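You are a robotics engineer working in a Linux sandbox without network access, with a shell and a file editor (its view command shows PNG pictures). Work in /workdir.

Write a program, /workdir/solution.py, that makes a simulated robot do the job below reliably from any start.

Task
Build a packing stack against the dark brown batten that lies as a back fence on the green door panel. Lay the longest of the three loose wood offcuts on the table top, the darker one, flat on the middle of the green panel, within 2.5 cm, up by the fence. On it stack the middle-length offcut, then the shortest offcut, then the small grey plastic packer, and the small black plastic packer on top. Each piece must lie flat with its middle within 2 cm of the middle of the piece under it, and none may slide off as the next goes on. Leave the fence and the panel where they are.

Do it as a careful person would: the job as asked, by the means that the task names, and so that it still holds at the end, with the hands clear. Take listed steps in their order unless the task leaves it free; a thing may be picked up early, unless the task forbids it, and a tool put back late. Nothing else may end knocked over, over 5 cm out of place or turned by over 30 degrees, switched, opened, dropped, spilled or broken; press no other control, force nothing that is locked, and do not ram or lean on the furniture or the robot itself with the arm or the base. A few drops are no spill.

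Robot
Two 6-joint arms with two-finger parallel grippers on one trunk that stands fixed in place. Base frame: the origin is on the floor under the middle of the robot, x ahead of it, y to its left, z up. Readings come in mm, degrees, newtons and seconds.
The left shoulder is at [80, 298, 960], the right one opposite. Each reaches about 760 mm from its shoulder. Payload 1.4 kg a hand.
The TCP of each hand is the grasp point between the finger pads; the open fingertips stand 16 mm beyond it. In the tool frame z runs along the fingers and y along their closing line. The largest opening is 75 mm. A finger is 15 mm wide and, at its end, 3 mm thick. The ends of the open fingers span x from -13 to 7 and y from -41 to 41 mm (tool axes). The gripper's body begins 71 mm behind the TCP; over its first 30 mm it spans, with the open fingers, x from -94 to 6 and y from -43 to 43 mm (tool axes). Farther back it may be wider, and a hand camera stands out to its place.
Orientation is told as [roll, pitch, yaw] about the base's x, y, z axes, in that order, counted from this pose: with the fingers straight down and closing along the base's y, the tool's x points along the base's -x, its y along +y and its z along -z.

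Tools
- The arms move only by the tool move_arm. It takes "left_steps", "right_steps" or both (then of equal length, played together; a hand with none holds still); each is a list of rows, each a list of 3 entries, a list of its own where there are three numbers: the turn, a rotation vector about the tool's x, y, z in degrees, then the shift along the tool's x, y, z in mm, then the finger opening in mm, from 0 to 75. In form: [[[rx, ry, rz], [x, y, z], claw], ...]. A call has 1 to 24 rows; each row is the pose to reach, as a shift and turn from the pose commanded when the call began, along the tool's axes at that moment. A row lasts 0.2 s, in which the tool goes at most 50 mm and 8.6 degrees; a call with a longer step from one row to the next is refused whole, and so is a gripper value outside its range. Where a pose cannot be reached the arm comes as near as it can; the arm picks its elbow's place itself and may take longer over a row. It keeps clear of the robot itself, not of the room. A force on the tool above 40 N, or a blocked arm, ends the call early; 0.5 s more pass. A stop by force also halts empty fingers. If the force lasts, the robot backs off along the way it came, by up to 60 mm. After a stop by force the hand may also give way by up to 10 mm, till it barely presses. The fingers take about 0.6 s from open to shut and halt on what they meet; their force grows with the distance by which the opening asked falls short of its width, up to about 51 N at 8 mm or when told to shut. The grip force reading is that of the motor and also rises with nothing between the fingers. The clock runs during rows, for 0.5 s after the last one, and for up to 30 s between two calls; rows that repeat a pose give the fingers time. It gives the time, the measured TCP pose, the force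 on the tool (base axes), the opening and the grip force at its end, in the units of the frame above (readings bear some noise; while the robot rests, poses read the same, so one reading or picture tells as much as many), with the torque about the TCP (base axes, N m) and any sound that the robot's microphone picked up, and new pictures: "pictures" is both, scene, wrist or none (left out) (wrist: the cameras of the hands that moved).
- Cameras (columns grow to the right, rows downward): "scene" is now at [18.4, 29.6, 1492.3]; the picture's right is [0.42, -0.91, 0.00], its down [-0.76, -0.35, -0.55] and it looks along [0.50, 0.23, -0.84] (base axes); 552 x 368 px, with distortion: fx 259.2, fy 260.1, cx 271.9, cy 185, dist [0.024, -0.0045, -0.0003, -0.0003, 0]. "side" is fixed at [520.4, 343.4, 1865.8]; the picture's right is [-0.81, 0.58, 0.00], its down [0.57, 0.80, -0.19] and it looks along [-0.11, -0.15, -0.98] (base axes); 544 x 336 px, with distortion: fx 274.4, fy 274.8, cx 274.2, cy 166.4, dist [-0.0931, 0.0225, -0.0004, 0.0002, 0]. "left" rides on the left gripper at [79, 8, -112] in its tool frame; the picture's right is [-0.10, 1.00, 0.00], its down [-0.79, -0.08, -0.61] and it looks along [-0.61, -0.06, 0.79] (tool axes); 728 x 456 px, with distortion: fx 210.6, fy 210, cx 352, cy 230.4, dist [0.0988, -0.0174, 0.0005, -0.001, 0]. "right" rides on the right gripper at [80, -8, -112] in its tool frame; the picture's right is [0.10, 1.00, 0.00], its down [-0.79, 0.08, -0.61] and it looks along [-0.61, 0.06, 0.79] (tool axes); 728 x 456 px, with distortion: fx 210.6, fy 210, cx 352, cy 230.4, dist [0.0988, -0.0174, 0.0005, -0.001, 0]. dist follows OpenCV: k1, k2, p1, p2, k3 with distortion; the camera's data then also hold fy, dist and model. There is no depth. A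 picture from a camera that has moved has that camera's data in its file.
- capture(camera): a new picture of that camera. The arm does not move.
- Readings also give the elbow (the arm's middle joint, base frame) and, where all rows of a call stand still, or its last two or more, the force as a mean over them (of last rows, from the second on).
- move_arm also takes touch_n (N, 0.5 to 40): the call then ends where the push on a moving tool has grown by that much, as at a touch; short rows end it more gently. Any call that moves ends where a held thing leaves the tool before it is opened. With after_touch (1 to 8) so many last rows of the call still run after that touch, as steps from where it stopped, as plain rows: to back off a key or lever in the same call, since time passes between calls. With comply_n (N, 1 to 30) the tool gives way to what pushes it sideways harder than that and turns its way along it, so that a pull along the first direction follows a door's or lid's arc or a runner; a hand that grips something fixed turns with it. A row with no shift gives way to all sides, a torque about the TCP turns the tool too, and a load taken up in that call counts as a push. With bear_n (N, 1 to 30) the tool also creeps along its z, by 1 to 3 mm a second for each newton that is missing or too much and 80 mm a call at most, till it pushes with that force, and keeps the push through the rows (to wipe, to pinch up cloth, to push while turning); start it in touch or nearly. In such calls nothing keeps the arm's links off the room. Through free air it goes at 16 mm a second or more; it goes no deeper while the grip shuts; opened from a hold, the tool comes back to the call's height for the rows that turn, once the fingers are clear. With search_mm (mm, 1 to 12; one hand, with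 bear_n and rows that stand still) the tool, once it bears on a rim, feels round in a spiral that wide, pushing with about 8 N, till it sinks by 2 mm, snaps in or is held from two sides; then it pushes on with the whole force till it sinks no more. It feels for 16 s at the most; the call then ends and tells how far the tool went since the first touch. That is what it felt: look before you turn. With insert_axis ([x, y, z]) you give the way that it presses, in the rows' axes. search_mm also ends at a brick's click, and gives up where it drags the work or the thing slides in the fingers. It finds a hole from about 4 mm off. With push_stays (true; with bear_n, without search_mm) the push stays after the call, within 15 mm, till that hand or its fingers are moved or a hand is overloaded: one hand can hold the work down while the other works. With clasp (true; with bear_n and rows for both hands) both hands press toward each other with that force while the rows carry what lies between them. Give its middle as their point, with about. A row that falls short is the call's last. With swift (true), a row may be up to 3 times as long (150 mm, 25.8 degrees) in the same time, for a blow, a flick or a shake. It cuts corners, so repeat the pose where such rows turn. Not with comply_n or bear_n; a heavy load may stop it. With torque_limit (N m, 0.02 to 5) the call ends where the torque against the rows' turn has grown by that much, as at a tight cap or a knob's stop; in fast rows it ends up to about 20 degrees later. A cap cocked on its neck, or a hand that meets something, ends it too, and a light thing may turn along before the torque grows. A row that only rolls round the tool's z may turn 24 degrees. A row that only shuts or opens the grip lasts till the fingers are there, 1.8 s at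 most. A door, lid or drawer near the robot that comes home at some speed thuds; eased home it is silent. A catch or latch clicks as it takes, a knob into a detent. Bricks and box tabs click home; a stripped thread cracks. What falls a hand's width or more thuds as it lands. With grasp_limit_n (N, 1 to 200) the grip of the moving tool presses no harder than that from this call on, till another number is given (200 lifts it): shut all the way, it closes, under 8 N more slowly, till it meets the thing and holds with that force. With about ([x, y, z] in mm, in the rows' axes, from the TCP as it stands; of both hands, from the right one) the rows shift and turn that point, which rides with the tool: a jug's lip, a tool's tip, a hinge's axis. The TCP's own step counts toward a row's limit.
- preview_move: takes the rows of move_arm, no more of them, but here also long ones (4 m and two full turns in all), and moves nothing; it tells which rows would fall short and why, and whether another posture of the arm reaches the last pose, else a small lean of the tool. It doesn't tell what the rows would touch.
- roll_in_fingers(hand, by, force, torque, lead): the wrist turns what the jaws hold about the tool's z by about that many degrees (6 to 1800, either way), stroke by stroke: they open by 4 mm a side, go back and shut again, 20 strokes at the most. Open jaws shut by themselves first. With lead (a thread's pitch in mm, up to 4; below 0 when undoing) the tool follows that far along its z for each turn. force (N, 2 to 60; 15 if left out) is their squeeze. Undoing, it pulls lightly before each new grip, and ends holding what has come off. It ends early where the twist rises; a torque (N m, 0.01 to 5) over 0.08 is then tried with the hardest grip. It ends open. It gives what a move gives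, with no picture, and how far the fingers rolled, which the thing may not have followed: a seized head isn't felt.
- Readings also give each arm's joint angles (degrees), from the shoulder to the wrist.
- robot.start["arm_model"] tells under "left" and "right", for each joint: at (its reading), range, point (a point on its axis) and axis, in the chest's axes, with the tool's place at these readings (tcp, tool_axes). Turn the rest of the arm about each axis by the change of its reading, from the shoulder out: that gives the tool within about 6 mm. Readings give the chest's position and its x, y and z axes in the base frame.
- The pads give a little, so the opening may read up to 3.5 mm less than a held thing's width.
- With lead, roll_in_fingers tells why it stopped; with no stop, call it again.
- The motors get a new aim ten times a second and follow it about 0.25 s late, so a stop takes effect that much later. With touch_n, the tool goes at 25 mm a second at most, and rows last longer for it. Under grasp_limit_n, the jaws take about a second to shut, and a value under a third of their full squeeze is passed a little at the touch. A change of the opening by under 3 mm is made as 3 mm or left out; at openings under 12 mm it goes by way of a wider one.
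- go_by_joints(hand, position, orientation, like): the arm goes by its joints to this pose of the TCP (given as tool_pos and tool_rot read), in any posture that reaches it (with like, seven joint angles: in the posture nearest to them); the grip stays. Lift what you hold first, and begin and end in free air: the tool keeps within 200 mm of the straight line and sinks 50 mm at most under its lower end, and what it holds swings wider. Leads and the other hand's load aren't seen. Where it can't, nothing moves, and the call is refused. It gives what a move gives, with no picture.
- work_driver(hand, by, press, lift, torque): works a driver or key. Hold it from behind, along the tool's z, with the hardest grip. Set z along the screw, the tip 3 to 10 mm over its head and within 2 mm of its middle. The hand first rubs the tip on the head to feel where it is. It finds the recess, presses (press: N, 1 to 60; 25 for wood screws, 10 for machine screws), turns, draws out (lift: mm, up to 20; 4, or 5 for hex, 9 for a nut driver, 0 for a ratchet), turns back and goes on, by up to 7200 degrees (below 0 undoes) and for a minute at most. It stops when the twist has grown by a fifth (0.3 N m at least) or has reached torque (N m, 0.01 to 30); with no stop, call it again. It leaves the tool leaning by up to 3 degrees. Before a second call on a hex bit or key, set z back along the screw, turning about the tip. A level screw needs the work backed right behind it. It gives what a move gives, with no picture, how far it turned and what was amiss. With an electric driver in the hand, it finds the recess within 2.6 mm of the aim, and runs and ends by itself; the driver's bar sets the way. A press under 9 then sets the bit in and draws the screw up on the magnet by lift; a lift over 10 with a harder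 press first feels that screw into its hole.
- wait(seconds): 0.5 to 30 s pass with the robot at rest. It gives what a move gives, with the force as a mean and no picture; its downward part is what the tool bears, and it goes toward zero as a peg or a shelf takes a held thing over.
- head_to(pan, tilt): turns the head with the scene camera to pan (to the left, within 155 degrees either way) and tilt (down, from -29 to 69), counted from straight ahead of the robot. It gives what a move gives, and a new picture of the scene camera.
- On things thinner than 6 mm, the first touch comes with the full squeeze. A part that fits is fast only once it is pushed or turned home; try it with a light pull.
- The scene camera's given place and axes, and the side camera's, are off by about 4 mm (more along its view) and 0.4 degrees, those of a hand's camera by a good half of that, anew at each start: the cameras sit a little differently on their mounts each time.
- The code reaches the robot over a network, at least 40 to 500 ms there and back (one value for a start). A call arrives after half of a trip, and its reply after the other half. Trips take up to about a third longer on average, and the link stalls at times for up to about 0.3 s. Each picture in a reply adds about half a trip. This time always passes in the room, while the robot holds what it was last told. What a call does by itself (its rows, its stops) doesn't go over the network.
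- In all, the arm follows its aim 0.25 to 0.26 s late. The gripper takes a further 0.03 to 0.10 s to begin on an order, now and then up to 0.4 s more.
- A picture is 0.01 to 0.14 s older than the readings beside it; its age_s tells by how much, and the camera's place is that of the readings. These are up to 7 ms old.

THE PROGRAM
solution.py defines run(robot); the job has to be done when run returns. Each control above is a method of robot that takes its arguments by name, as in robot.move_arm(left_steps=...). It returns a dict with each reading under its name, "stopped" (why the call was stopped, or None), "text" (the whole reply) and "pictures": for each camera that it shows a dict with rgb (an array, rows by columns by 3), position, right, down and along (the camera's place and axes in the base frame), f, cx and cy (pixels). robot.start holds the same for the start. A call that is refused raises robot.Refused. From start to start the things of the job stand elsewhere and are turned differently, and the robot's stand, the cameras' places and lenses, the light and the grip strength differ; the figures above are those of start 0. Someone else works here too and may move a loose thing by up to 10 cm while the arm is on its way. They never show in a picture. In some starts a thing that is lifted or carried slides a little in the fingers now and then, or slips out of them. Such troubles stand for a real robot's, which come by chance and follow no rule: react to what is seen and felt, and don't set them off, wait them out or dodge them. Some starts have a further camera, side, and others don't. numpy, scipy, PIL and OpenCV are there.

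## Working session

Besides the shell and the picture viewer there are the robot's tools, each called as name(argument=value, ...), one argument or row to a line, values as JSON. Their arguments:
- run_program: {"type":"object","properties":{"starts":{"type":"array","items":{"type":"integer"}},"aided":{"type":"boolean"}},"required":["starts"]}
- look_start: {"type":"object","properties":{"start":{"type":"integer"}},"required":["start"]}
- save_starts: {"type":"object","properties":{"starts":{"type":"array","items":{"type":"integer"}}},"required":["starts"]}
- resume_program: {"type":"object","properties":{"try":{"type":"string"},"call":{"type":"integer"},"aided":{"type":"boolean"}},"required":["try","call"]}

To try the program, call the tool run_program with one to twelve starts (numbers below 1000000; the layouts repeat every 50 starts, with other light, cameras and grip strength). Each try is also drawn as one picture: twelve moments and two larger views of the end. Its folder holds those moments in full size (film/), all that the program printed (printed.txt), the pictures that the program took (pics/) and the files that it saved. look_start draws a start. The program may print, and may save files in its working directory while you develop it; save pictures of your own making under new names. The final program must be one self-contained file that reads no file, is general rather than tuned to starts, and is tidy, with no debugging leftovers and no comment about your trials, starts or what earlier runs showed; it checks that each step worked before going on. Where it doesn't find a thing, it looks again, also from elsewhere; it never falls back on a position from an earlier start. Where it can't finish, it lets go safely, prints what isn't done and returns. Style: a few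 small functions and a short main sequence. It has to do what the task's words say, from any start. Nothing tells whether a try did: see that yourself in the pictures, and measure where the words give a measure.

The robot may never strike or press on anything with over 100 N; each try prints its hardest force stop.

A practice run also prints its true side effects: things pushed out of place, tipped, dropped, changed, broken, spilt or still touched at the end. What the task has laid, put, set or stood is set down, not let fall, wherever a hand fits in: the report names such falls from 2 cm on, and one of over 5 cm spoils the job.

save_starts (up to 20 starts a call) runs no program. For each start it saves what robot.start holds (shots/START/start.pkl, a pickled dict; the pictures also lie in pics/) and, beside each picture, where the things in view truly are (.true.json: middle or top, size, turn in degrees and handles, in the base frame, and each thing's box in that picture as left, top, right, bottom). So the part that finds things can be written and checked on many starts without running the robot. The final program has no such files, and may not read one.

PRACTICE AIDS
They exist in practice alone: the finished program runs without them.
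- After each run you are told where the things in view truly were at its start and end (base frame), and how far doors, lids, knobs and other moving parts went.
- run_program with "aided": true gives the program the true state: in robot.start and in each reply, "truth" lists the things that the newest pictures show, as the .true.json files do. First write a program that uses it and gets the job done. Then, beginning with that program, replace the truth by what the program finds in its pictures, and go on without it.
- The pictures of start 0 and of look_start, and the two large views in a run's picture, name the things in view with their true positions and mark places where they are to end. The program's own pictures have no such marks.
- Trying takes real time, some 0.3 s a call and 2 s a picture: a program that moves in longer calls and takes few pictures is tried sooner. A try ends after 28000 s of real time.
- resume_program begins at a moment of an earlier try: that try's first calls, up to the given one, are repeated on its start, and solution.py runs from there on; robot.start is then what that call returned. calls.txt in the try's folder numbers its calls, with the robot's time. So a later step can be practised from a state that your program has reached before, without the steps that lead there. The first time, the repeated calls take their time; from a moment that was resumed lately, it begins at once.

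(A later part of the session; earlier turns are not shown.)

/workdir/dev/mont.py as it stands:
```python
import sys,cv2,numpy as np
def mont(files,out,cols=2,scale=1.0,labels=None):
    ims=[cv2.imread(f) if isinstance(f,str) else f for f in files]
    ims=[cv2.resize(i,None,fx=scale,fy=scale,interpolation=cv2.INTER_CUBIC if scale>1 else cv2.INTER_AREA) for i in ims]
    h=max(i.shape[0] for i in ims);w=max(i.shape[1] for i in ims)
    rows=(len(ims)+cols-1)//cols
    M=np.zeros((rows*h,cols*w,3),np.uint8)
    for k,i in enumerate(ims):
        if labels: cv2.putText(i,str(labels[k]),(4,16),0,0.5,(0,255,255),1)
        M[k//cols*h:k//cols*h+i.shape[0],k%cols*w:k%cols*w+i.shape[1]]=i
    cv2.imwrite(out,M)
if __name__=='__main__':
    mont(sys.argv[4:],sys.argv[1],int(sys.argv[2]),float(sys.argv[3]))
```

run_program(
  starts=[3,19,20,0,6,26],
  aided=true,
)

```text
start 3: the program ran to its end; ended at 327 s after 172 calls; force stops 0; side effects: none; picture: runs/013_start3/film.png
truly, at the start (base frame, mm): oak offcut middle [395.0, 339.0, 809.0], turned -90.0 degrees; small door middle [464.0, 64.0, 808.0], turned 2.0 degrees; plywood offcut middle [463.0, 320.0, 809.0], turned -90.0 degrees; pine offcut middle [428.0, -319.0, 809.0], turned -90.0 degrees; packer middle [502.0, -188.0, 805.0], turned -90.0 degrees; packer middle [556.0, -296.0, 805.0], turned -90.0 degrees; first old screw head middle [362.0, 121.0, 851.0], turned to -0.0 degrees (shut 0.0, open 360.0); old batten middle [462.0, 125.0, 833.0], turned 2.0 degrees; sanding block middle [404.0, -460.0, 815.0], turned -160.0 degrees
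truly, at the end (base frame, mm): oak offcut middle [465.0, 67.0, 825.0], turned -178.0 degrees; small door middle [464.0, 64.0, 808.0], turned 2.0 degrees; plywood offcut middle [466.0, 67.0, 844.0], turned -178.0 degrees; pine offcut middle [466.0, 67.0, 863.0], turned -178.0 degrees; packer middle [466.0, 66.0, 878.0], turned -179.0 degrees; packer middle [466.0, 65.0, 888.0], turned 2.0 degrees
truly, parts that move: first old screw head turns from 0 (shut) to 360 (open) degrees: -0 at the start, -0 to -0 on the way, 0 at the end; second old screw head turns from 0 (shut) to 360 (open) degrees: -0 at the start, -0 to -0 on the way, 0 at the end
The stack is built.

start 19: the program ran to its end; ended at 109 s after 31 calls; force stops 0; side effects: none; picture: runs/013_start19/film.png
truly, at the start (base frame, mm): oak offcut middle [554.0, 216.0, 809.0], turned -90.0 degrees; small door middle [643.0, -26.0, 808.0], turned 13.0 degrees; plywood offcut middle [700.0, 335.0, 809.0], turned -90.0 degrees; pine offcut middle [515.0, -300.0, 809.0], turned -90.0 degrees; packer middle [703.0, -367.0, 805.0], turned -90.0 degrees; packer middle [778.0, -312.0, 805.0], turned -90.0 degrees; back door lever middle [-11.0, 586.0, 1021.0], turned to -0.0 degrees (shut 0.0, open 40.0); old batten middle [629.0, 33.0, 833.0], turned 13.0 degrees; sanding block middle [600.0, -508.0, 815.0], turned -160.0 degrees
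truly, at the end (base frame, mm): oak offcut middle [556.0, 216.0, 809.0], turned -90.0 degrees; small door middle [643.0, -26.0, 808.0], turned 13.0 degrees; plywood offcut middle [700.0, 335.0, 809.0], turned -90.0 degrees; pine offcut middle [515.0, -300.0, 809.0], turned -90.0 degrees; packer middle [703.0, -367.0, 805.0], turned -90.0 degrees; packer middle [778.0, -312.0, 805.0], turned -90.0 degrees; old batten middle [629.0, 33.0, 833.0], turned 13.0 degrees; paint pot middle [930.0, 70.0, 833.0], turned -90.0 degrees
truly, parts that move: back door lever turns from 0 (shut) to 40 (open) degrees: -0 at the start, -0 to -0 on the way, -0 at the end; first old screw head turns from 0 (shut) to 360 (open) degrees: 0 at the start, 0 to 0 on the way, 0 at the end
the left arm stopped: stopped in row 5 (left hand): the held thing left the tool; the commanded pose is now the measured one
e} arm stopped: {reply['stopped'] or 'out of reach'}")
<run_path>.Trouble: the left arm stopped: stopped in row 1 (left hand): the held thing left the tool; the commanded pose is now the measured one

start 20: the program ran to its end; ended at 737 s after 322 calls; force stops 0; side effects: none; picture: runs/013_start20/film.png
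truly, at the start (base frame, mm): oak offcut middle [455.0, 305.0, 809.0], turned -90.0 degrees; small door middle [473.0, -49.0, 808.0], turned 109.0 degrees; plywood offcut middle [530.0, 236.0, 809.0], turned -90.0 degrees; pine offcut middle [364.0, -331.0, 809.0], turned -90.0 degrees; packer middle [686.0, -257.0, 805.0], turned -90.0 degrees; packer middle [780.0, -256.0, 805.0], turned -90.0 degrees; first old screw head middle [449.0, -164.0, 851.0], turned to 0.0 degrees (shut 0.0, open 360.0); old batten middle [415.0, -69.0, 833.0], turned 109.0 degrees; second old screw head middle [382.0, 25.0, 851.0], turned to 0.0 degrees (shut 0.0, open 360.0)
truly, at the end (base frame, mm): oak offcut middle [469.0, -50.0, 825.0], turned 109.0 degrees; small door middle [473.0, -49.0, 808.0], turned 109.0 degrees; plywood offcut middle [467.0, -52.0, 844.0], turned -71.0 degrees; pine offcut middle [464.0, -52.0, 863.0], turned 109.0 degrees; packer middle [461.0, -53.0, 878.0], turned 109.0 degrees; packer middle [459.0, -53.0, 888.0], turned -71.0 degrees
truly, parts that move: first old screw head turns from 0 (shut) to 360 (open) degrees: 0 at the start, 0 to 0 on the way, 0 at the end; second old screw head turns from 0 (shut) to 360 (open) degrees: 0 at the start, 0 to 0 on the way, 0 at the end
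the middle offcut is not where it was
the left arm stopped: stopped in row 5 (left hand): the held thing left the tool; the commanded pose is now the measured one
The stack is built.

start 0: the program ran to its end; ended at 438 s after 234 calls; force stops 0; side effects: none; picture: runs/013_start0/film.png
truly, at the start (base frame, mm): oak offcut middle [347.0, 446.0, 809.0], turned -90.0 degrees; small door middle [587.0, 223.0, 808.0], turned -90.0 degrees; plywood offcut middle [549.0, 542.0, 809.0], turned -90.0 degrees; pine offcut middle [479.0, -108.0, 809.0], turned -90.0 degrees; packer middle [542.0, -142.0, 805.0], turned -90.0 degrees; packer middle [652.0, -86.0, 805.0], turned -90.0 degrees; sanding block middle [450.0, -317.0, 815.0], turned -160.0 degrees; old batten middle [648.0, 223.0, 833.0], turned -90.0 degrees
truly, at the end (base frame, mm): oak offcut middle [590.0, 223.0, 825.0], turned -90.0 degrees; small door middle [587.0, 223.0, 808.0], turned -90.0 degrees; plywood offcut middle [586.0, 221.0, 844.0], turned 90.0 degrees; pine offcut middle [581.0, 224.0, 863.0], turned -90.0 degrees; packer middle [582.0, 224.0, 878.0], turned -90.0 degrees; packer middle [587.0, 225.0, 888.0], turned -90.0 degrees; sanding block middle [450.0, -317.0, 815.0], turned -160.0 degrees
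truly, parts that move: first old screw head turns from 0 (shut) to 360 (open) degrees: -0 at the start, -0 to -0 on the way, -0 at the end; second old screw head turns from 0 (shut) to 360 (open) degrees: -0 at the start, -0 to -0 on the way, -0 at the end
The stack is built.

start 6: the program ran to its end; ended at 507 s after 255 calls; force stops 0; side effects: none; picture: runs/013_start6/film.png
truly, at the start (base frame, mm): oak offcut middle [481.0, 364.0, 809.0], turned -90.0 degrees; small door middle [548.0, 4.0, 808.0], turned 91.0 degrees; plywood offcut middle [592.0, 334.0, 809.0], turned -90.0 degrees; pine offcut middle [354.0, -143.0, 809.0], turned -90.0 degrees; packer middle [619.0, -211.0, 805.0], turned -90.0 degrees; packer middle [723.0, -294.0, 805.0], turned -90.0 degrees; first old screw head middle [489.0, -97.0, 851.0], turned to -0.0 degrees (shut 0.0, open 360.0); old batten middle [487.0, 3.0, 833.0], turned 91.0 degrees; sanding block middle [450.0, -443.0, 815.0], turned -160.0 degrees
truly, at the end (base frame, mm): oak offcut middle [544.0, 1.0, 825.0], turned 90.0 degrees; small door middle [548.0, 4.0, 808.0], turned 91.0 degrees; plywood offcut middle [543.0, -1.0, 844.0], turned 91.0 degrees; pine offcut middle [538.0, -1.0, 863.0], turned -91.0 degrees; packer middle [539.0, 1.0, 878.0], turned -91.0 degrees; packer middle [540.0, 2.0, 888.0], turned 87.0 degrees
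truly, parts that move: first old screw head turns from 0 (shut) to 360 (open) degrees: -0 at the start, -0 to -0 on the way, -0 at the end; second old screw head turns from 0 (shut) to 360 (open) degrees: -0 at the start, -0 to -0 on the way, -0 at the end
the right arm stopped: stopped in row 10 (right hand): the held thing left the tool; the commanded pose is now the measured one
The stack is built.

start 26: the program ran to its end; ended at 928 s after 374 calls; force stops 0; side effects: none; picture: runs/013_start26/film.png
truly, at the start (base frame, mm): oak offcut middle [458.0, 238.0, 809.0], turned -90.0 degrees; small door middle [465.0, -93.0, 808.0], turned 2.0 degrees; plywood offcut middle [643.0, 269.0, 809.0], turned -90.0 degrees; pine offcut middle [385.0, -310.0, 809.0], turned -90.0 degrees; packer middle [634.0, -262.0, 805.0], turned -90.0 degrees; packer middle [560.0, -304.0, 805.0], turned -90.0 degrees; first old screw head middle [363.0, -35.0, 851.0], turned to -0.0 degrees (shut 0.0, open 360.0); old batten middle [463.0, -32.0, 833.0], turned 2.0 degrees; sanding block middle [419.0, -510.0, 815.0], turned -160.0 degrees
truly, at the end (base frame, mm): oak offcut middle [468.0, -90.0, 825.0], turned 2.0 degrees; small door middle [465.0, -93.0, 808.0], turned 2.0 degrees; plywood offcut middle [465.0, -90.0, 844.0], turned 2.0 degrees; pine offcut middle [467.0, -89.0, 863.0], turned -178.0 degrees; packer middle [471.0, -89.0, 878.0], turned -178.0 degrees; packer middle [472.0, -88.0, 888.0], turned -177.0 degrees
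truly, parts that move: first old screw head turns from 0 (shut) to 360 (open) degrees: -0 at the start, -0 to -0 on the way, 0 at the end; second old screw head turns from 0 (shut) to 360 (open) degrees: -0 at the start, -0 to -0 on the way, 0 at the end
the right arm stopped: stopped in row 5 (right hand): the held thing left the tool; the commanded pose is now the measured one
the right arm stopped: stopped in row 5 (right hand): the held thing left the tool; the commanded pose is now the measured one
the grey packer is not where it was
the grey packer is not where it was
the grey packer is not where it was
The stack is built.
```

```bash
cd /workdir/dev; export OMP_NUM_THREADS=1 OPENBLAS_NUM_THREADS=1; cat > ctx.sh <<'E'
# usage: ctx.sh RUN pattern before after
grep -vE "settle|shades|panel|check|aim" /workdir/runs/$1/notes.txt | grep -B$3 -A$4 -E "$2" | cut -c1-125
E
sh ctx.sh 013_start19 TROUBLE 8 1; python3 snap.py 013_start19 | tail -n +3 | cut -c1-150; echo ---20;  sh ctx.sh 013_start20 "TROUBLE.*stopped" 4 4; python3 snap.py 013_start20 | tail -n +3 | cut -c1-100 | sed -n 5,18p; echo ---6; sh ctx.sh 013_start6 "TROUBLE.*stopped" 3 4;  tail -qn1 ../runs/013*/notes.txt
```

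```text
[20 90] spot long offcut [-0.   0.1  0. ] 90.06 [0.85, 0.04]
[22 93] look left 0.81 [563.2 230.1 857.5] [ 0.3 -0.  -0.1] [10.9 13.9 -0.4] 2.34
[22 93] spot long offcut [ 0.1 -0.   0. ] 90.10 [0.76, 0.01, 0.01]
[26 100] look left 0.73 [566.7 229.7 821.5] [-0.3 -1.6 -1.1] [10.7 12.3 -1.5] 2.34
[26 100] spot long offcut [-0.1 -0.1  0. ] 90.06 [0.82, 0.06, 0.02]
[27 103] grasp at [ 0.4 -0.3 -0.2] 0.17
[29 106] width 41.20
[30 108] STOPPED stopped in row 5 (left hand): the held thing left the tool; the commanded pose is now the measured one
[30 108] TROUBLE the left arm stopped: stopped in row 5 (left hand): the held thing left the tool; the commanded pose is now 
[31 109] STOPPED stopped in row 1 (left hand): the held thing left the tool; the commanded pose is now the measured one
---20
[84 253] spot middle offcut [ 0.1 -0.1  0. ] 90.55 [0.91, 0.04, 0.04, 0.03]
[84 253] grasp at [-0.1 -1.3  0.4] 0.42
[86 258] width 41.60
[87 260] STOPPED stopped in row 5 (left hand): the held thing left the tool; the commanded pose is now the measured one
[87 260] TROUBLE the left arm stopped: stopped in row 5 (left hand): the held thing left the tool; the commanded pose is now 
[90 264] look left 0.55 [589.7 198.3 918.2] [0.1 0.4 0. ] [ 6.2  8.7 -3.6] 3.97
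[98 285] look left 0.65 [ 303.2  316.  1071.4] [-2.8 -0.3  3.5] [-0.2  8.6  0.3] 4.29
[98 285] look left 0.70 [ 466.5  316.6 1054.6] [ 1.5 -0.3 -0.1] [1.4 8.5 0.2] 4.40
[104 303] look right 0.65 [ 298.1 -313.8 1071. ] [-0.1 -4.7  0.9] [ 2.2 -0.4  2.7] 1.62
54  ply[582,188,809,-90,0]
90  ply[581,189,809,-91,0]
122  ply[580,188,843,-91,1]
124  ply[466,-48,873,-72,1]
130  ply[466,-53,859,-71,1]
139  oak[468,-50,825,109,0] ply[466,-53,844,-71,0]
160  pin[357,-330,837,-90,1]
164  pin[464,-48,899,109,1]
172  pin[461,-54,879,109,1]
182  oak[469,-50,825,109,0] ply[467,-53,844,-71,0] pin[463,-53,863,109,0]
201  pac[544,-255,805,-93,0]
222  pac[540,-256,831,-93,0]
225  pac[459,-50,907,109,0]
229  pac[459,-50,895,110,0]
---6
[202 374] load 0.81 -1.21 1.47 1.47
[202 374] destination [539.4   2.7 888. ] -90.66
[203 378] STOPPED stopped in row 10 (right hand): the held thing left the tool; the commanded pose is now the measured one
[203 378] TROUBLE the right arm stopped: stopped in row 10 (right hand): the held thing left the tool; the commanded pose is 
[206 381] look right 0.71 [ 562.8 -249.6  930.7] [-1.3 -0.7 -0.9] [-3.4  0.  -6.3] 4.84
[214 400] look left 0.64 [ 300.2  154.1 1072.7] [2.9 0.4 2.1] [ 3.5 -0.6  1. ] 3.44
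[214 400] look left 0.70 [ 473.4  154.8 1051.5] [-1.  -2.8 -0.7] [ 1.2 -1.9  0.3] 3.19
[220 417] look right 0.62 [ 301.7 -153.1 1074.5] [ 3.2 -4.2  2.3] [ 5.4 -7.8 -5. ] 4.46
[234 438] real time 865.41[31 109] real time 277.58[322 736] real time 1375.44[374 928] real time 1672.62[172 327] real time 727.29[255 506] real time 1003.22
```

```bash
cd /workdir/dev; ls -la; wc -l see.py move.py job.py tail.py; cat see.py
```

```text
total 320
drwxr-xr-x 2 agent agent  4096 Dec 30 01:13 .
drwxr-xr-x 8 agent agent  4096 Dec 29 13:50 ..
-rw-r--r-- 1 agent agent  3420 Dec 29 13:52 arm.py
-rw-r--r-- 1 agent agent  1801 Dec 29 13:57 cam.py
-rw-r--r-- 1 agent agent   148 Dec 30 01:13 ctx.sh
-rw-r--r-- 1 agent agent   591 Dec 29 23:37 ed.py
-rw-r--r-- 1 agent agent  1419 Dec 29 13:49 exp1.py
-rw-r--r-- 1 agent agent  1632 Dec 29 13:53 exp2.py
-rw-r--r-- 1 agent agent   555 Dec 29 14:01 exp3.py
-rw-r--r-- 1 agent agent  2264 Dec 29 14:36 exp4.py
-rw-r--r-- 1 agent agent   857 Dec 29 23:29 exp5.py
-rw-r--r-- 1 agent agent  1530 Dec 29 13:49 exp_base.py
-rw-r--r-- 1 agent agent 29851 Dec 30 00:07 job.py
-rw-r--r-- 1 agent agent 24436 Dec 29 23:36 job_v1.py
-rw-r--r-- 1 agent agent   528 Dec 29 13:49 kin.py
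-rw-r--r-- 1 agent agent   457 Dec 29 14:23 lay.py
-rw-r--r-- 1 agent agent  2727 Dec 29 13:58 loc.py
-rw-r--r-- 1 agent agent    98 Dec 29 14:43 mk.sh
-rw-r--r-- 1 agent agent   706 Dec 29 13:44 mont.py
-rw-r--r-- 1 agent agent  7894 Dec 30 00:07 move.py
-rw-r--r-- 1 agent agent  5751 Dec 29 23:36 move_v1.py
-rw-r--r-- 1 agent agent 18118 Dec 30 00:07 see.py
-rw-r--r-- 1 agent agent 15576 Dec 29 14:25 see_old.py
-rw-r--r-- 1 agent agent 17628 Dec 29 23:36 see_v1.py
-rw-r--r-- 1 agent agent  1779 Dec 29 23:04 snap.py
-rw-r--r-- 1 agent agent 58239 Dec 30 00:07 sol.py
-rw-r--r-- 1 agent agent   651 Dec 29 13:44 summ.py
-rw-r--r-- 1 agent agent   977 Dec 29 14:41 t_col.py
-rw-r--r-- 1 agent agent   779 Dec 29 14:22 t_crop.py
-rw-r--r-- 1 agent agent  1748 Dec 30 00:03 t_err.py
-rw-r--r-- 1 agent agent   469 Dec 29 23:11 t_far.py
-rw-r--r-- 1 agent agent  1668 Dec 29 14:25 t_find.py
-rw-r--r-- 1 agent agent  1525 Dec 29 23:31 t_fric.py
-rw-r--r-- 1 agent agent   393 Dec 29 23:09 t_hook.py
-rw-r--r-- 1 agent agent   682 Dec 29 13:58 t_loc.py
-rw-r--r-- 1 agent agent   484 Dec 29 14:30 t_map.py
-rw-r--r-- 1 agent agent   669 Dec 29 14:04 t_mount.py
-rw-r--r-- 1 agent agent  1671 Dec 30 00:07 t_plan.py
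-rw-r--r-- 1 agent agent   791 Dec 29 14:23 t_reach.py
-rw-r--r-- 1 agent agent   610 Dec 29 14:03 t_see.py
-rw-r--r-- 1 agent agent  2376 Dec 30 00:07 tail.py
  351 see.py
  168 move.py
  550 job.py
   45 tail.py
 1114 total
import copy
from collections import Counter, namedtuple

import cv2
import numpy as np
from scipy.ndimage import map_coordinates, maximum_filter1d, uniform_filter1d
from scipy.optimize import linprog
from scipy.spatial.transform import Rotation as Rot

TABLE = 800.0
PANEL, FENCE, FENCE_Y = (296, 176, 16), (300, 42, 35), 61
Kind = namedtuple("Kind", "size tint")
OAK, PLY, PINE = Kind((200, 42, 19), (-.35, .14, .11)), Kind((170, 42, 19), (-.06, .04, .05)), Kind((140, 42, 19), (.34, .01, -.02))
PACKER, BLOCK = Kind((74, 36, 10), (-.35, -.14, -.21)), Kind((102, 68, 30), (.22, .05, .11))
TINT = np.float32([[1 / 3, 1, 0], [1 / 3, -1, 1], [1 / 3, 0, -1]])
RES, RIM = 2.0, 30
BENCH = (650, 1250)
FINGER_EDGES = [((-6.5, 37.5, 11.5), (-25.5, 37.5, -10.5)), ((3.5, 43.3, 11.5), (3.5, 45.7, -4.5)), ((3.5, 46.5, -7.5), (3.5, 56, -31.5))]
RNG = np.random.default_rng(0)


class Trouble(Exception):
    """A step did not go as meant; the job goes on from a fresh look."""


def frame(shift=(0, 0, 0), turn=(0, 0, 0)):
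    """A rigid transform from a shift (mm) and a rotation vector (degrees); both may be arrays of them."""
    shift, turn = np.broadcast_arrays(np.asarray(shift, float), np.asarray(turn, float))
    T = np.zeros(shift.shape[:-1] + (4, 4))
    T[..., :3, :3] = Rot.from_rotvec(turn.reshape(-1, 3), degrees=True).as_matrix().reshape(shift.shape + (3,))
    T[..., :3, 3], T[..., 3, 3] = shift, 1
    return T


def apply(T, points):
    return np.asarray(points, float) @ np.swapaxes(T[..., :3, :3], -1, -2) + (T[..., None, :3, 3] if T.ndim > 2 else T[:3, 3])


def heading(T):
    return np.degrees(np.arctan2(T[1, 0], T[0, 0]))


inv = np.linalg.inv


def climb(score, spread, n=240, rounds=10):
    """Maximise a vectorised score around zero by the cross-entropy method."""
    mean, cov = np.zeros(len(spread)), np.diag(np.square(spread, dtype=float))
    best = mean
    for _ in range(rounds):
        x = RNG.multivariate_normal(mean, cov, n)
        x[0] = best
        s = score(x)
        elite = x[np.argsort(-s)[:n // 12]]
        best, step, mean = elite[0], elite - mean, elite.mean(0)
        cov = 0.25 * cov + 0.52 * np.cov(elite.T) + 0.23 * step.T @ step / len(elite)
    return best, s.max()


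class View:
    def __init__(self, picture):
        self.T = frame(picture["position"])
        self.T[:3, :3] = Rot.from_matrix(np.transpose([picture[k] for k in ("right", "down", "along")])).as_matrix()
        self.f = np.array([picture["f"], picture.get("fy", picture["f"])])
        self.c = np.array([picture["cx"], picture["cy"]])
        self.dist = np.array(picture.get("dist", np.zeros(5)), float)
        self.rgb = np.ascontiguousarray(picture["rgb"])
        self.log = np.log(cv2.GaussianBlur(self.rgb.astype(np.float32), (0, 0), 0.7) + 12)
        self.clear, self.placed = np.ones(self.rgb.shape[:2], np.float32), True

    def project(self, points):
        q = (points - self.T[:3, 3]) @ self.T[:3, :3]
        x, y = (q[..., k] / np.maximum(q[..., 2], 1e-3) for k in (0, 1))
        r = np.minimum(x * x + y * y, 3.5)
        k1, k2, p1, p2, k3 = self.dist
        g = 1 + r * (k1 + r * (k2 + r * k3))
        uv = np.stack([x * g + 2 * p1 * x * y + p2 * (r + 2 * x * x), y * g + p1 * (r + 2 * y * y) + 2 * p2 * x * y], -1)
        return np.where(r[..., None] < 3.5, uv * self.f + self.c, -99).astype(np.float32)

    def at(self, image, uv):
        """The image's values at an array of pixel places."""
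        flat = uv.reshape(-1, uv.shape[-2], 2)
        return cv2.remap(image, flat, None, cv2.INTER_LINEAR).reshape(uv.shape[:-1] + image.shape[2:])

    def shows(self, points, boxes):
        """Which points are in the picture with neither the hand nor one of the boxes before them."""
        return (self.at(self.clear, self.project(points)) > 0.99) & ~hidden(points, self.T[:3, 3], boxes)

    def top_down(self, lo, hi, z=TABLE):
        """The plane at height z seen from above (rows along x), and where the view shows it."""
        x, y = np.meshgrid(np.arange(lo[0], hi[0], RES), np.arange(lo[1], hi[1], RES), indexing="ij")
        points = np.stack([x, y, np.full_like(x, z)], -1)
        uv = self.project(points)
        steep = np.linalg.norm(points - self.T[:3, 3], axis=-1) < 3 * (self.T[2, 3] - z)
        return self.at(self.log, uv), (self.at(self.clear, uv) > 0.99) & steep


def hull_mask(view, points, image, grow=3):
    uv = view.project(points).reshape(-1, 2)
    uv = uv[uv[:, 0] != -99]
    if len(uv) > 2:
        hull = cv2.convexHull(np.rint(uv).astype(np.int32))
        cv2.fillConvexPoly(image, hull, 0)
        cv2.polylines(image, [hull], True, 0, 2 * grow)


def outline(size, count=24, inset=0.04):
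    """Points along the twelve edges of a box: (edge, point, xyz)."""
    corners = np.array([[a, b, c] for a in (-.5, .5) for b in (-.5, .5) for c in (-.5, .5)]) * size
    pairs = [(i, j) for i in range(8) for j in range(i) if i ^ j in (1, 2, 4)]
    t = np.linspace(inset, 1 - inset, count)[:, None]
    return np.array([corners[i] + t * (corners[j] - corners[i]) for i, j in pairs])


def hidden(points, eye, boxes):
    """Which points have one of the boxes, given as (pose, size), between them and the eye."""
    out = np.zeros(points.shape[:-1], bool)
    for T, size in boxes:
        a, e, half = apply(inv(T), points), apply(inv(T), eye), np.array(size) / 2 - 0.3
        near, far = np.sort([(half - a) / (e - a + 1e-9), (-half - a) / (e - a + 1e-9)], axis=0)
        out |= np.maximum(near.max(-1), 0) < np.minimum(far.min(-1), 1)
    return out


def edge_score(view, edges, weight):
    """Strength of the picture's steps across projected edges (candidate, edge, point, xyz), edge by edge."""
    uv = view.project(edges)
    along = np.gradient(uv, axis=-2)
    normal = along[..., ::-1] * np.float32([1, -1]) / (np.linalg.norm(along, axis=-1, keepdims=True) + 1e-6)
    step = (view.at(view.log, uv + normal) - view.at(view.log, uv - normal)) * weight[..., None]
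    parts = step.reshape(step.shape[:-2] + (2, -1, 3)).sum(-2)
    count = weight.reshape(len(weight), 2, -1).sum(-1)
    size = np.linalg.norm(parts, axis=-1) / (count + 1)
    return (np.log1p(size / 0.06) * count).sum(-1) / (weight.sum(-1) + 1e-6)


def align(views, T, model, spread, solids=(), axes=(0, 1, 5)):
    """Move a set of edges along the given axes of its frame till they lie on the pictures' edges."""
    terms = []
    for view in views:
        points = apply(T, model)
        uv = view.project(points)
        seen = view.shows(points, solids)
        length = (np.linalg.norm(np.diff(uv, axis=1), axis=-1) * (seen[:, 1:] & seen[:, :-1])).sum(1)
        keep = (seen.sum(1) > 5) & (length > 4)
        if keep.any():
            terms.append((view, model[keep], np.float32(seen[keep]), np.sqrt(length[keep])))
    if not terms:
        return T

    def poses(x):
        step = np.zeros((len(x), 6))
        step[:, axes] = x
        return T @ frame(step[:, :3], step[:, 3:])

    def score(x):
        P = poses(x)
        total = sum(edge_score(view, apply(P, edges.reshape(-1, 3)).reshape((len(x),) + edges.shape), seen) @ weight
                    for view, edges, seen, weight in terms)
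        return total / sum(term[3].sum() for term in terms) - 0.002 * ((x / spread) ** 2).sum(1)

    return poses(climb(score, spread)[0][None])[0]


def fit(views, T, parts, spread, others=(), axes=(0, 1, 5)):
    """Fit a thing made of boxes to the pictures, first roughly, then finely."""
    model = np.concatenate([apply(P, outline(size)) for P, size in parts])
    for scale in (1.0, 0.3):
        T = align(views, T, model, scale * np.array(spread), [(T @ P, s) for P, s in parts] + list(others), axes)
    return T


PANEL_PARTS = [(frame(), PANEL), (frame([0, FENCE_Y, (PANEL[2] + FENCE[2]) / 2]), FENCE)]


def find_panel(view):
    lo, hi = np.array([130.0, -700]), np.array([1000.0, 700])
    image, _ = view.top_down(lo, hi, TABLE + PANEL[2])
    green = cv2.blur(image[..., 1] - image[..., 0], (3, 3))
    green = cv2.morphologyEx(np.uint8(green > max(np.sort(green.ravel())[-3000] - 0.12, -0.08)), cv2.MORPH_OPEN, np.ones((9, 9)))
    _, labels, stats, _ = cv2.connectedComponentsWithStats(green)
    if len(stats) < 2:
        raise Trouble("the green panel is not in sight")
    middle, sides, angle = cv2.minAreaRect(np.float32(np.argwhere(labels == 1 + stats[1:, 4].argmax()) * RES + lo))
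    angle += 90 * (sides[0] < sides[1])
    guesses = [frame([*middle, TABLE + PANEL[2] / 2], [0, 0, angle + turn]) @ frame([0, (PANEL[1] - min(sides)) / 2, 0]) for turn in (0, 180)]
    top = np.array([[x, FENCE_Y, PANEL[2] / 2 + FENCE[2]] for x in range(-130, 131, 10)])
    T = min(guesses, key=lambda G: np.median(view.at(view.log, view.project(apply(G, top)[None])).mean(-1)))
    return fit([view], T, PANEL_PARTS, [5, 5, 2])


def mask_boxes(view, boxes):
    """A copy of the view in which the boxes' silhouettes are marked as not clear."""
    view = copy.copy(view)
    view.clear = view.clear.copy()
    for T, size in boxes:
        hull_mask(view, apply(T, outline(size)), view.clear)
    return view


def mask_hand(view, tool, opening):
    """Mark the gripper's own fingers and body in a hand camera's view."""
    for side in (1, -1):
        tip = outline((14, 6, 1)) + [-1, side * (opening / 2 + 3), 15]
        root = outline((55, 26, 1)) + [-17, side * (opening / 2 + 12), -62]
        hull_mask(view, apply(tool, [tip, root]), view.clear)
    hull_mask(view, apply(tool, outline((104, 100, 45)) + [-42, 0, -82]), view.clear)
    hull_mask(view, apply(tool, outline((70, 70, 90)) + [-40, 0, -135]), view.clear)


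def find_bench(view, panel):
    """The bench top's far left corner, where the wood gives way to the two walls."""
    def drop(profile, first):
        return first + np.argmax(np.convolve(profile, np.repeat([-1, 1], 15), "same")[first:-30])

    lo = panel[:2, 3] - [60, 500]
    image = view.top_down(lo, lo + [800, 1400])[0]
    warm = image[..., 0] - image[..., 2]
    left = drop(np.median(warm[:120], axis=0), 350)
    return lo + RES * np.array([drop(np.percentile(warm[:, max(left - 380, 0):left - 220], 70, axis=1), 140), left])


class Bench:
    """The bench top: its bounds, and a map of its grain by which the hands' pictures are placed."""

    def __init__(self, head, panel):
        self.hi = find_bench(head, panel)
        self.lo = self.hi - BENCH
        self.total = self.weight = 0

    def grain(self, view, boxes):
        """The fine pattern of the bare wood in a view, from above, and where there is such wood."""
        image, shown = mask_boxes(view, boxes).top_down(self.lo, self.hi)
        if shown.sum() < 500:
            raise Trouble("the bench is out of sight")
        warm = cv2.blur(image[..., 0] - image[..., 2], (3, 3))
        wood = np.uint8((warm > 0.6 * np.percentile(warm[shown], 75)) & (image.mean(-1) > np.median(image[shown]) - 0.8))
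        view.wood = np.median(image[shown], axis=0)
        wood = np.float32(cv2.erode(cv2.morphologyEx(wood, cv2.MORPH_CLOSE, np.ones((17, 17))), np.ones((3, 3))) * shown)
        view.other = shown & (wood == 0)
        pattern = np.dstack([image.mean(-1), 1.5 * (image[..., 0] - image[..., 2])]) * wood[..., None]
        fine, broad = (cv2.GaussianBlur(pattern, (0, 0), s) / (cv2.GaussianBlur(wood, (0, 0), s)[..., None] + 1e-3) for s in (0.9, 4))
        return (cv2.copyMakeBorder(a, *[RIM] * 4, cv2.BORDER_CONSTANT) for a in (np.tanh((fine - broad) * wood[..., None] / 0.04), wood))

    def learn(self, view, boxes):
        """Blend a placed view into the map; the nearer a spot was seen, the more it counts."""
        grain, wood = self.grain(view, boxes)
        x, y = np.indices(wood.shape) * RES + (self.lo - RIM * RES - view.T[:2, 3])[:, None, None]
        weight = np.float32(wood * 500 ** 2 / (x * x + y * y + (view.T[2, 3] - TABLE) ** 2))
        self.total, self.weight = self.total + grain * weight[..., None], self.weight + weight
        self.map, self.mapped = self.total / (self.weight[..., None] + 1e-3), self.weight > 0

    def shows_bare(self, view, box, boxes):
        """How well the map matches the view where a box would hide the bench: 0 if a thing is really there."""
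        grain, wood = self.grain(view, boxes)
        where = (wood > 0) & self.mapped & ~np.pad(mask_boxes(view, [box]).top_down(self.lo, self.hi)[1], RIM)
        a, b = grain[where], self.map[where]
        return max((a * b).sum() / (np.sqrt((a * a).sum() * (b * b).sum()) + 3), 0)

    def register(self, view, boxes, pivot, reach, spread, h=14):
        """Correct a view's pose so that patches of its grain match the map. Gives the mean match."""
        grain, wood = self.grain(view, boxes)
        both, g = cv2.blur(wood * self.mapped, (2 * h, 2 * h)), h + reach
        cells = g + h * np.argwhere(both[g:-g:h, g:-g:h] > 0.45)
        if len(cells) < 12:
            return 0.0
        match = [cv2.matchTemplate(self.map[i - g:i + g, j - g:j + g], grain[i - h:i + h, j - h:j + h], cv2.TM_CCOEFF_NORMED) for i, j in cells]
        match = np.array([cv2.resize(m, (49, 49), interpolation=cv2.INTER_CUBIC) for m in match]).clip(0) ** 2
        points = np.c_[self.lo + RES * (cells - RIM - 0.5), np.full(len(cells), TABLE)]

        def change(x):
            return frame(pivot) @ frame(x[:3], x[3:]) @ frame(-pivot)

        def drift(x):
            eye, ends = apply(change(x), view.T[:3, 3]), apply(change(x), points)
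            return (eye + (ends - eye) * (TABLE - eye[2]) / (ends - eye)[:, 2:] - points)[:, :2] / RES

        slope = np.array([drift(0.1 * e) * 10 for e in np.eye(6)])

        def score(x):
            rows, cols = np.einsum("ck,kpa->acp", x, slope) * 49 / (2 * reach + 1) + 24
            index = np.broadcast_to(np.arange(len(cells)), rows.shape)
            return map_coordinates(match, [index, rows, cols], order=1).sum(1) - 0.05 * ((x / spread) ** 2).sum(1)

        x, top = climb(score, spread, 60 * reach + 120, 12)
        view.T = change(x) @ view.T
        return top / len(cells)


def tint_match(view, colours, kind):
    """How well colours from a view, taken against the bench's own, suit a kind of thing: 0 to 1."""
    off = ((colours - view.wood) @ TINT - np.float32(kind.tint)) / np.float32([0.6 if kind is PACKER else 0.3, 0.09, 0.1])
    return np.exp(-0.5 * (off * off).sum(-1))


def scan(views, kind, level, lo, hi, yaws=np.arange(0, 180, 5)):
    """Score every place and yaw of a thing's top face by its edges and colour; gives the best yaw and score per place."""
    maps = [view.top_down(lo, hi, level + kind.size[2]) for view in views]
    shape = maps[0][1].shape
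    side = int(np.hypot(*shape))
    length, width = (2 * int(round(s / RES / 2)) for s in kind.size[:2])
    tint = sum(tint_match(view, image, kind) * shown for view, (image, shown) in zip(views, maps)) / (sum(m[1] for m in maps) + 1e-3)
    scores = []
    for yaw in yaws:
        M = cv2.getRotationMatrix2D((shape[1] / 2, shape[0] / 2), 90 - yaw, 1) + [[0, 0, (side - shape[1]) / 2], [0, 0, (side - shape[0]) / 2]]
        sums, counts = np.zeros((2, 2, side, side), np.float32)
        for image, shown in maps:
            image, shown = cv2.warpAffine(image, M, (side, side)), cv2.erode(cv2.warpAffine(np.float32(shown), M, (side, side)), np.ones((3, 3)))
            for k, (dx, dy, window) in enumerate([(0, 1, (length // 3 | 1, 1)), (1, 0, (1, width - 3))]):
                step = cv2.blur(cv2.Sobel(image, -1, dx, dy, ksize=1) * shown[..., None], window)
                sums[k] += np.log1p(np.sqrt((step * step) @ np.ones(3, np.float32)) / 0.06)
                counts[k] += cv2.blur(shown, window)
        along, across = (sums + 0.1) / (counts + 0.3)
        along = cv2.dilate(along, np.ones((2, 1)))
        along = (along + np.roll(along, length // 3, 1) + np.roll(along, -(length // 3), 1)) / 3
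        score = (np.roll(along, width // 2, 0) * np.roll(along, -width // 2, 0) * np.roll(across, length // 2, 1) * np.roll(across, -length // 2, 1)) ** 0.25
        score *= cv2.blur(cv2.warpAffine(np.float32(tint), M, (side, side)), (length - 3, width - 3))
        scores.append(cv2.warpAffine(score, M, shape[::-1], flags=cv2.WARP_INVERSE_MAP | cv2.INTER_LINEAR))
    return yaws[np.argmax(scores, 0)], np.max(scores, 0)


def likeness(views, T, kind, others=()):
    """How surely a thing lies at a pose: all four edges of its top have to show, round a face of its colour."""
    edges = outline(kind.size)
    edges = apply(T, edges[edges[:, :, 2].min(1) > 0])
    face = apply(T, [[[x, y, 0.5] for x in np.linspace(-0.44, 0.44, 16) for y in (-0.33, 0.33)]] * np.array(kind.size))
    sums, counts = np.zeros((2, 5))
    for view in views:
        near = (200 / np.linalg.norm(T[:3, 3] - view.T[:3, 3])) ** 0.5
        edge_seen, face_seen = (np.float32(view.shows(points, others)) for points in (edges, face))
        values = np.r_[edge_score(view, edges[None], edge_seen)[0],
                       (tint_match(view, view.at(view.log, view.project(face)), kind) * face_seen).sum() / (face_seen.sum() + 1e-6)]
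        weights = near * np.r_[edge_seen.mean(1), face_seen.mean()]
        sums, counts = sums + values * weights, counts + weights
    values = (sums + [0.05, 0.05, 0.05, 0.05, 0]) / (counts + 0.05)
    return values[:4].prod() ** 0.25 * values[4] ** 0.5


def fit_piece(views, T, kind, others, spread=(3, 2, 2), axes=(0, 1, 5)):
    T = fit(views, T, [(frame(), kind.size)], spread, others, axes)
    return T, likeness(views, T, kind, others)


def candidates(views, kind, level, lo, hi, others, count=3):
    """The likeliest rough poses of a thing lying on the given level between lo and hi."""
    pad = int(kind.size[0] / 2 / RES) + 5
    yaw, score = (a[pad:-pad, pad:-pad].copy() for a in scan([mask_boxes(v, others) for v in views], kind, level, lo - RES * pad, hi + RES * pad))
    for _ in range(count):
        i, j = np.unravel_index(score.argmax(), score.shape)
        yield frame([*(lo + RES * np.array([i, j])), level + kind.size[2] / 2], [0, 0, yaw[i, j]])
        cv2.circle(score, (int(j), int(i)), 9, 0, -1)
```

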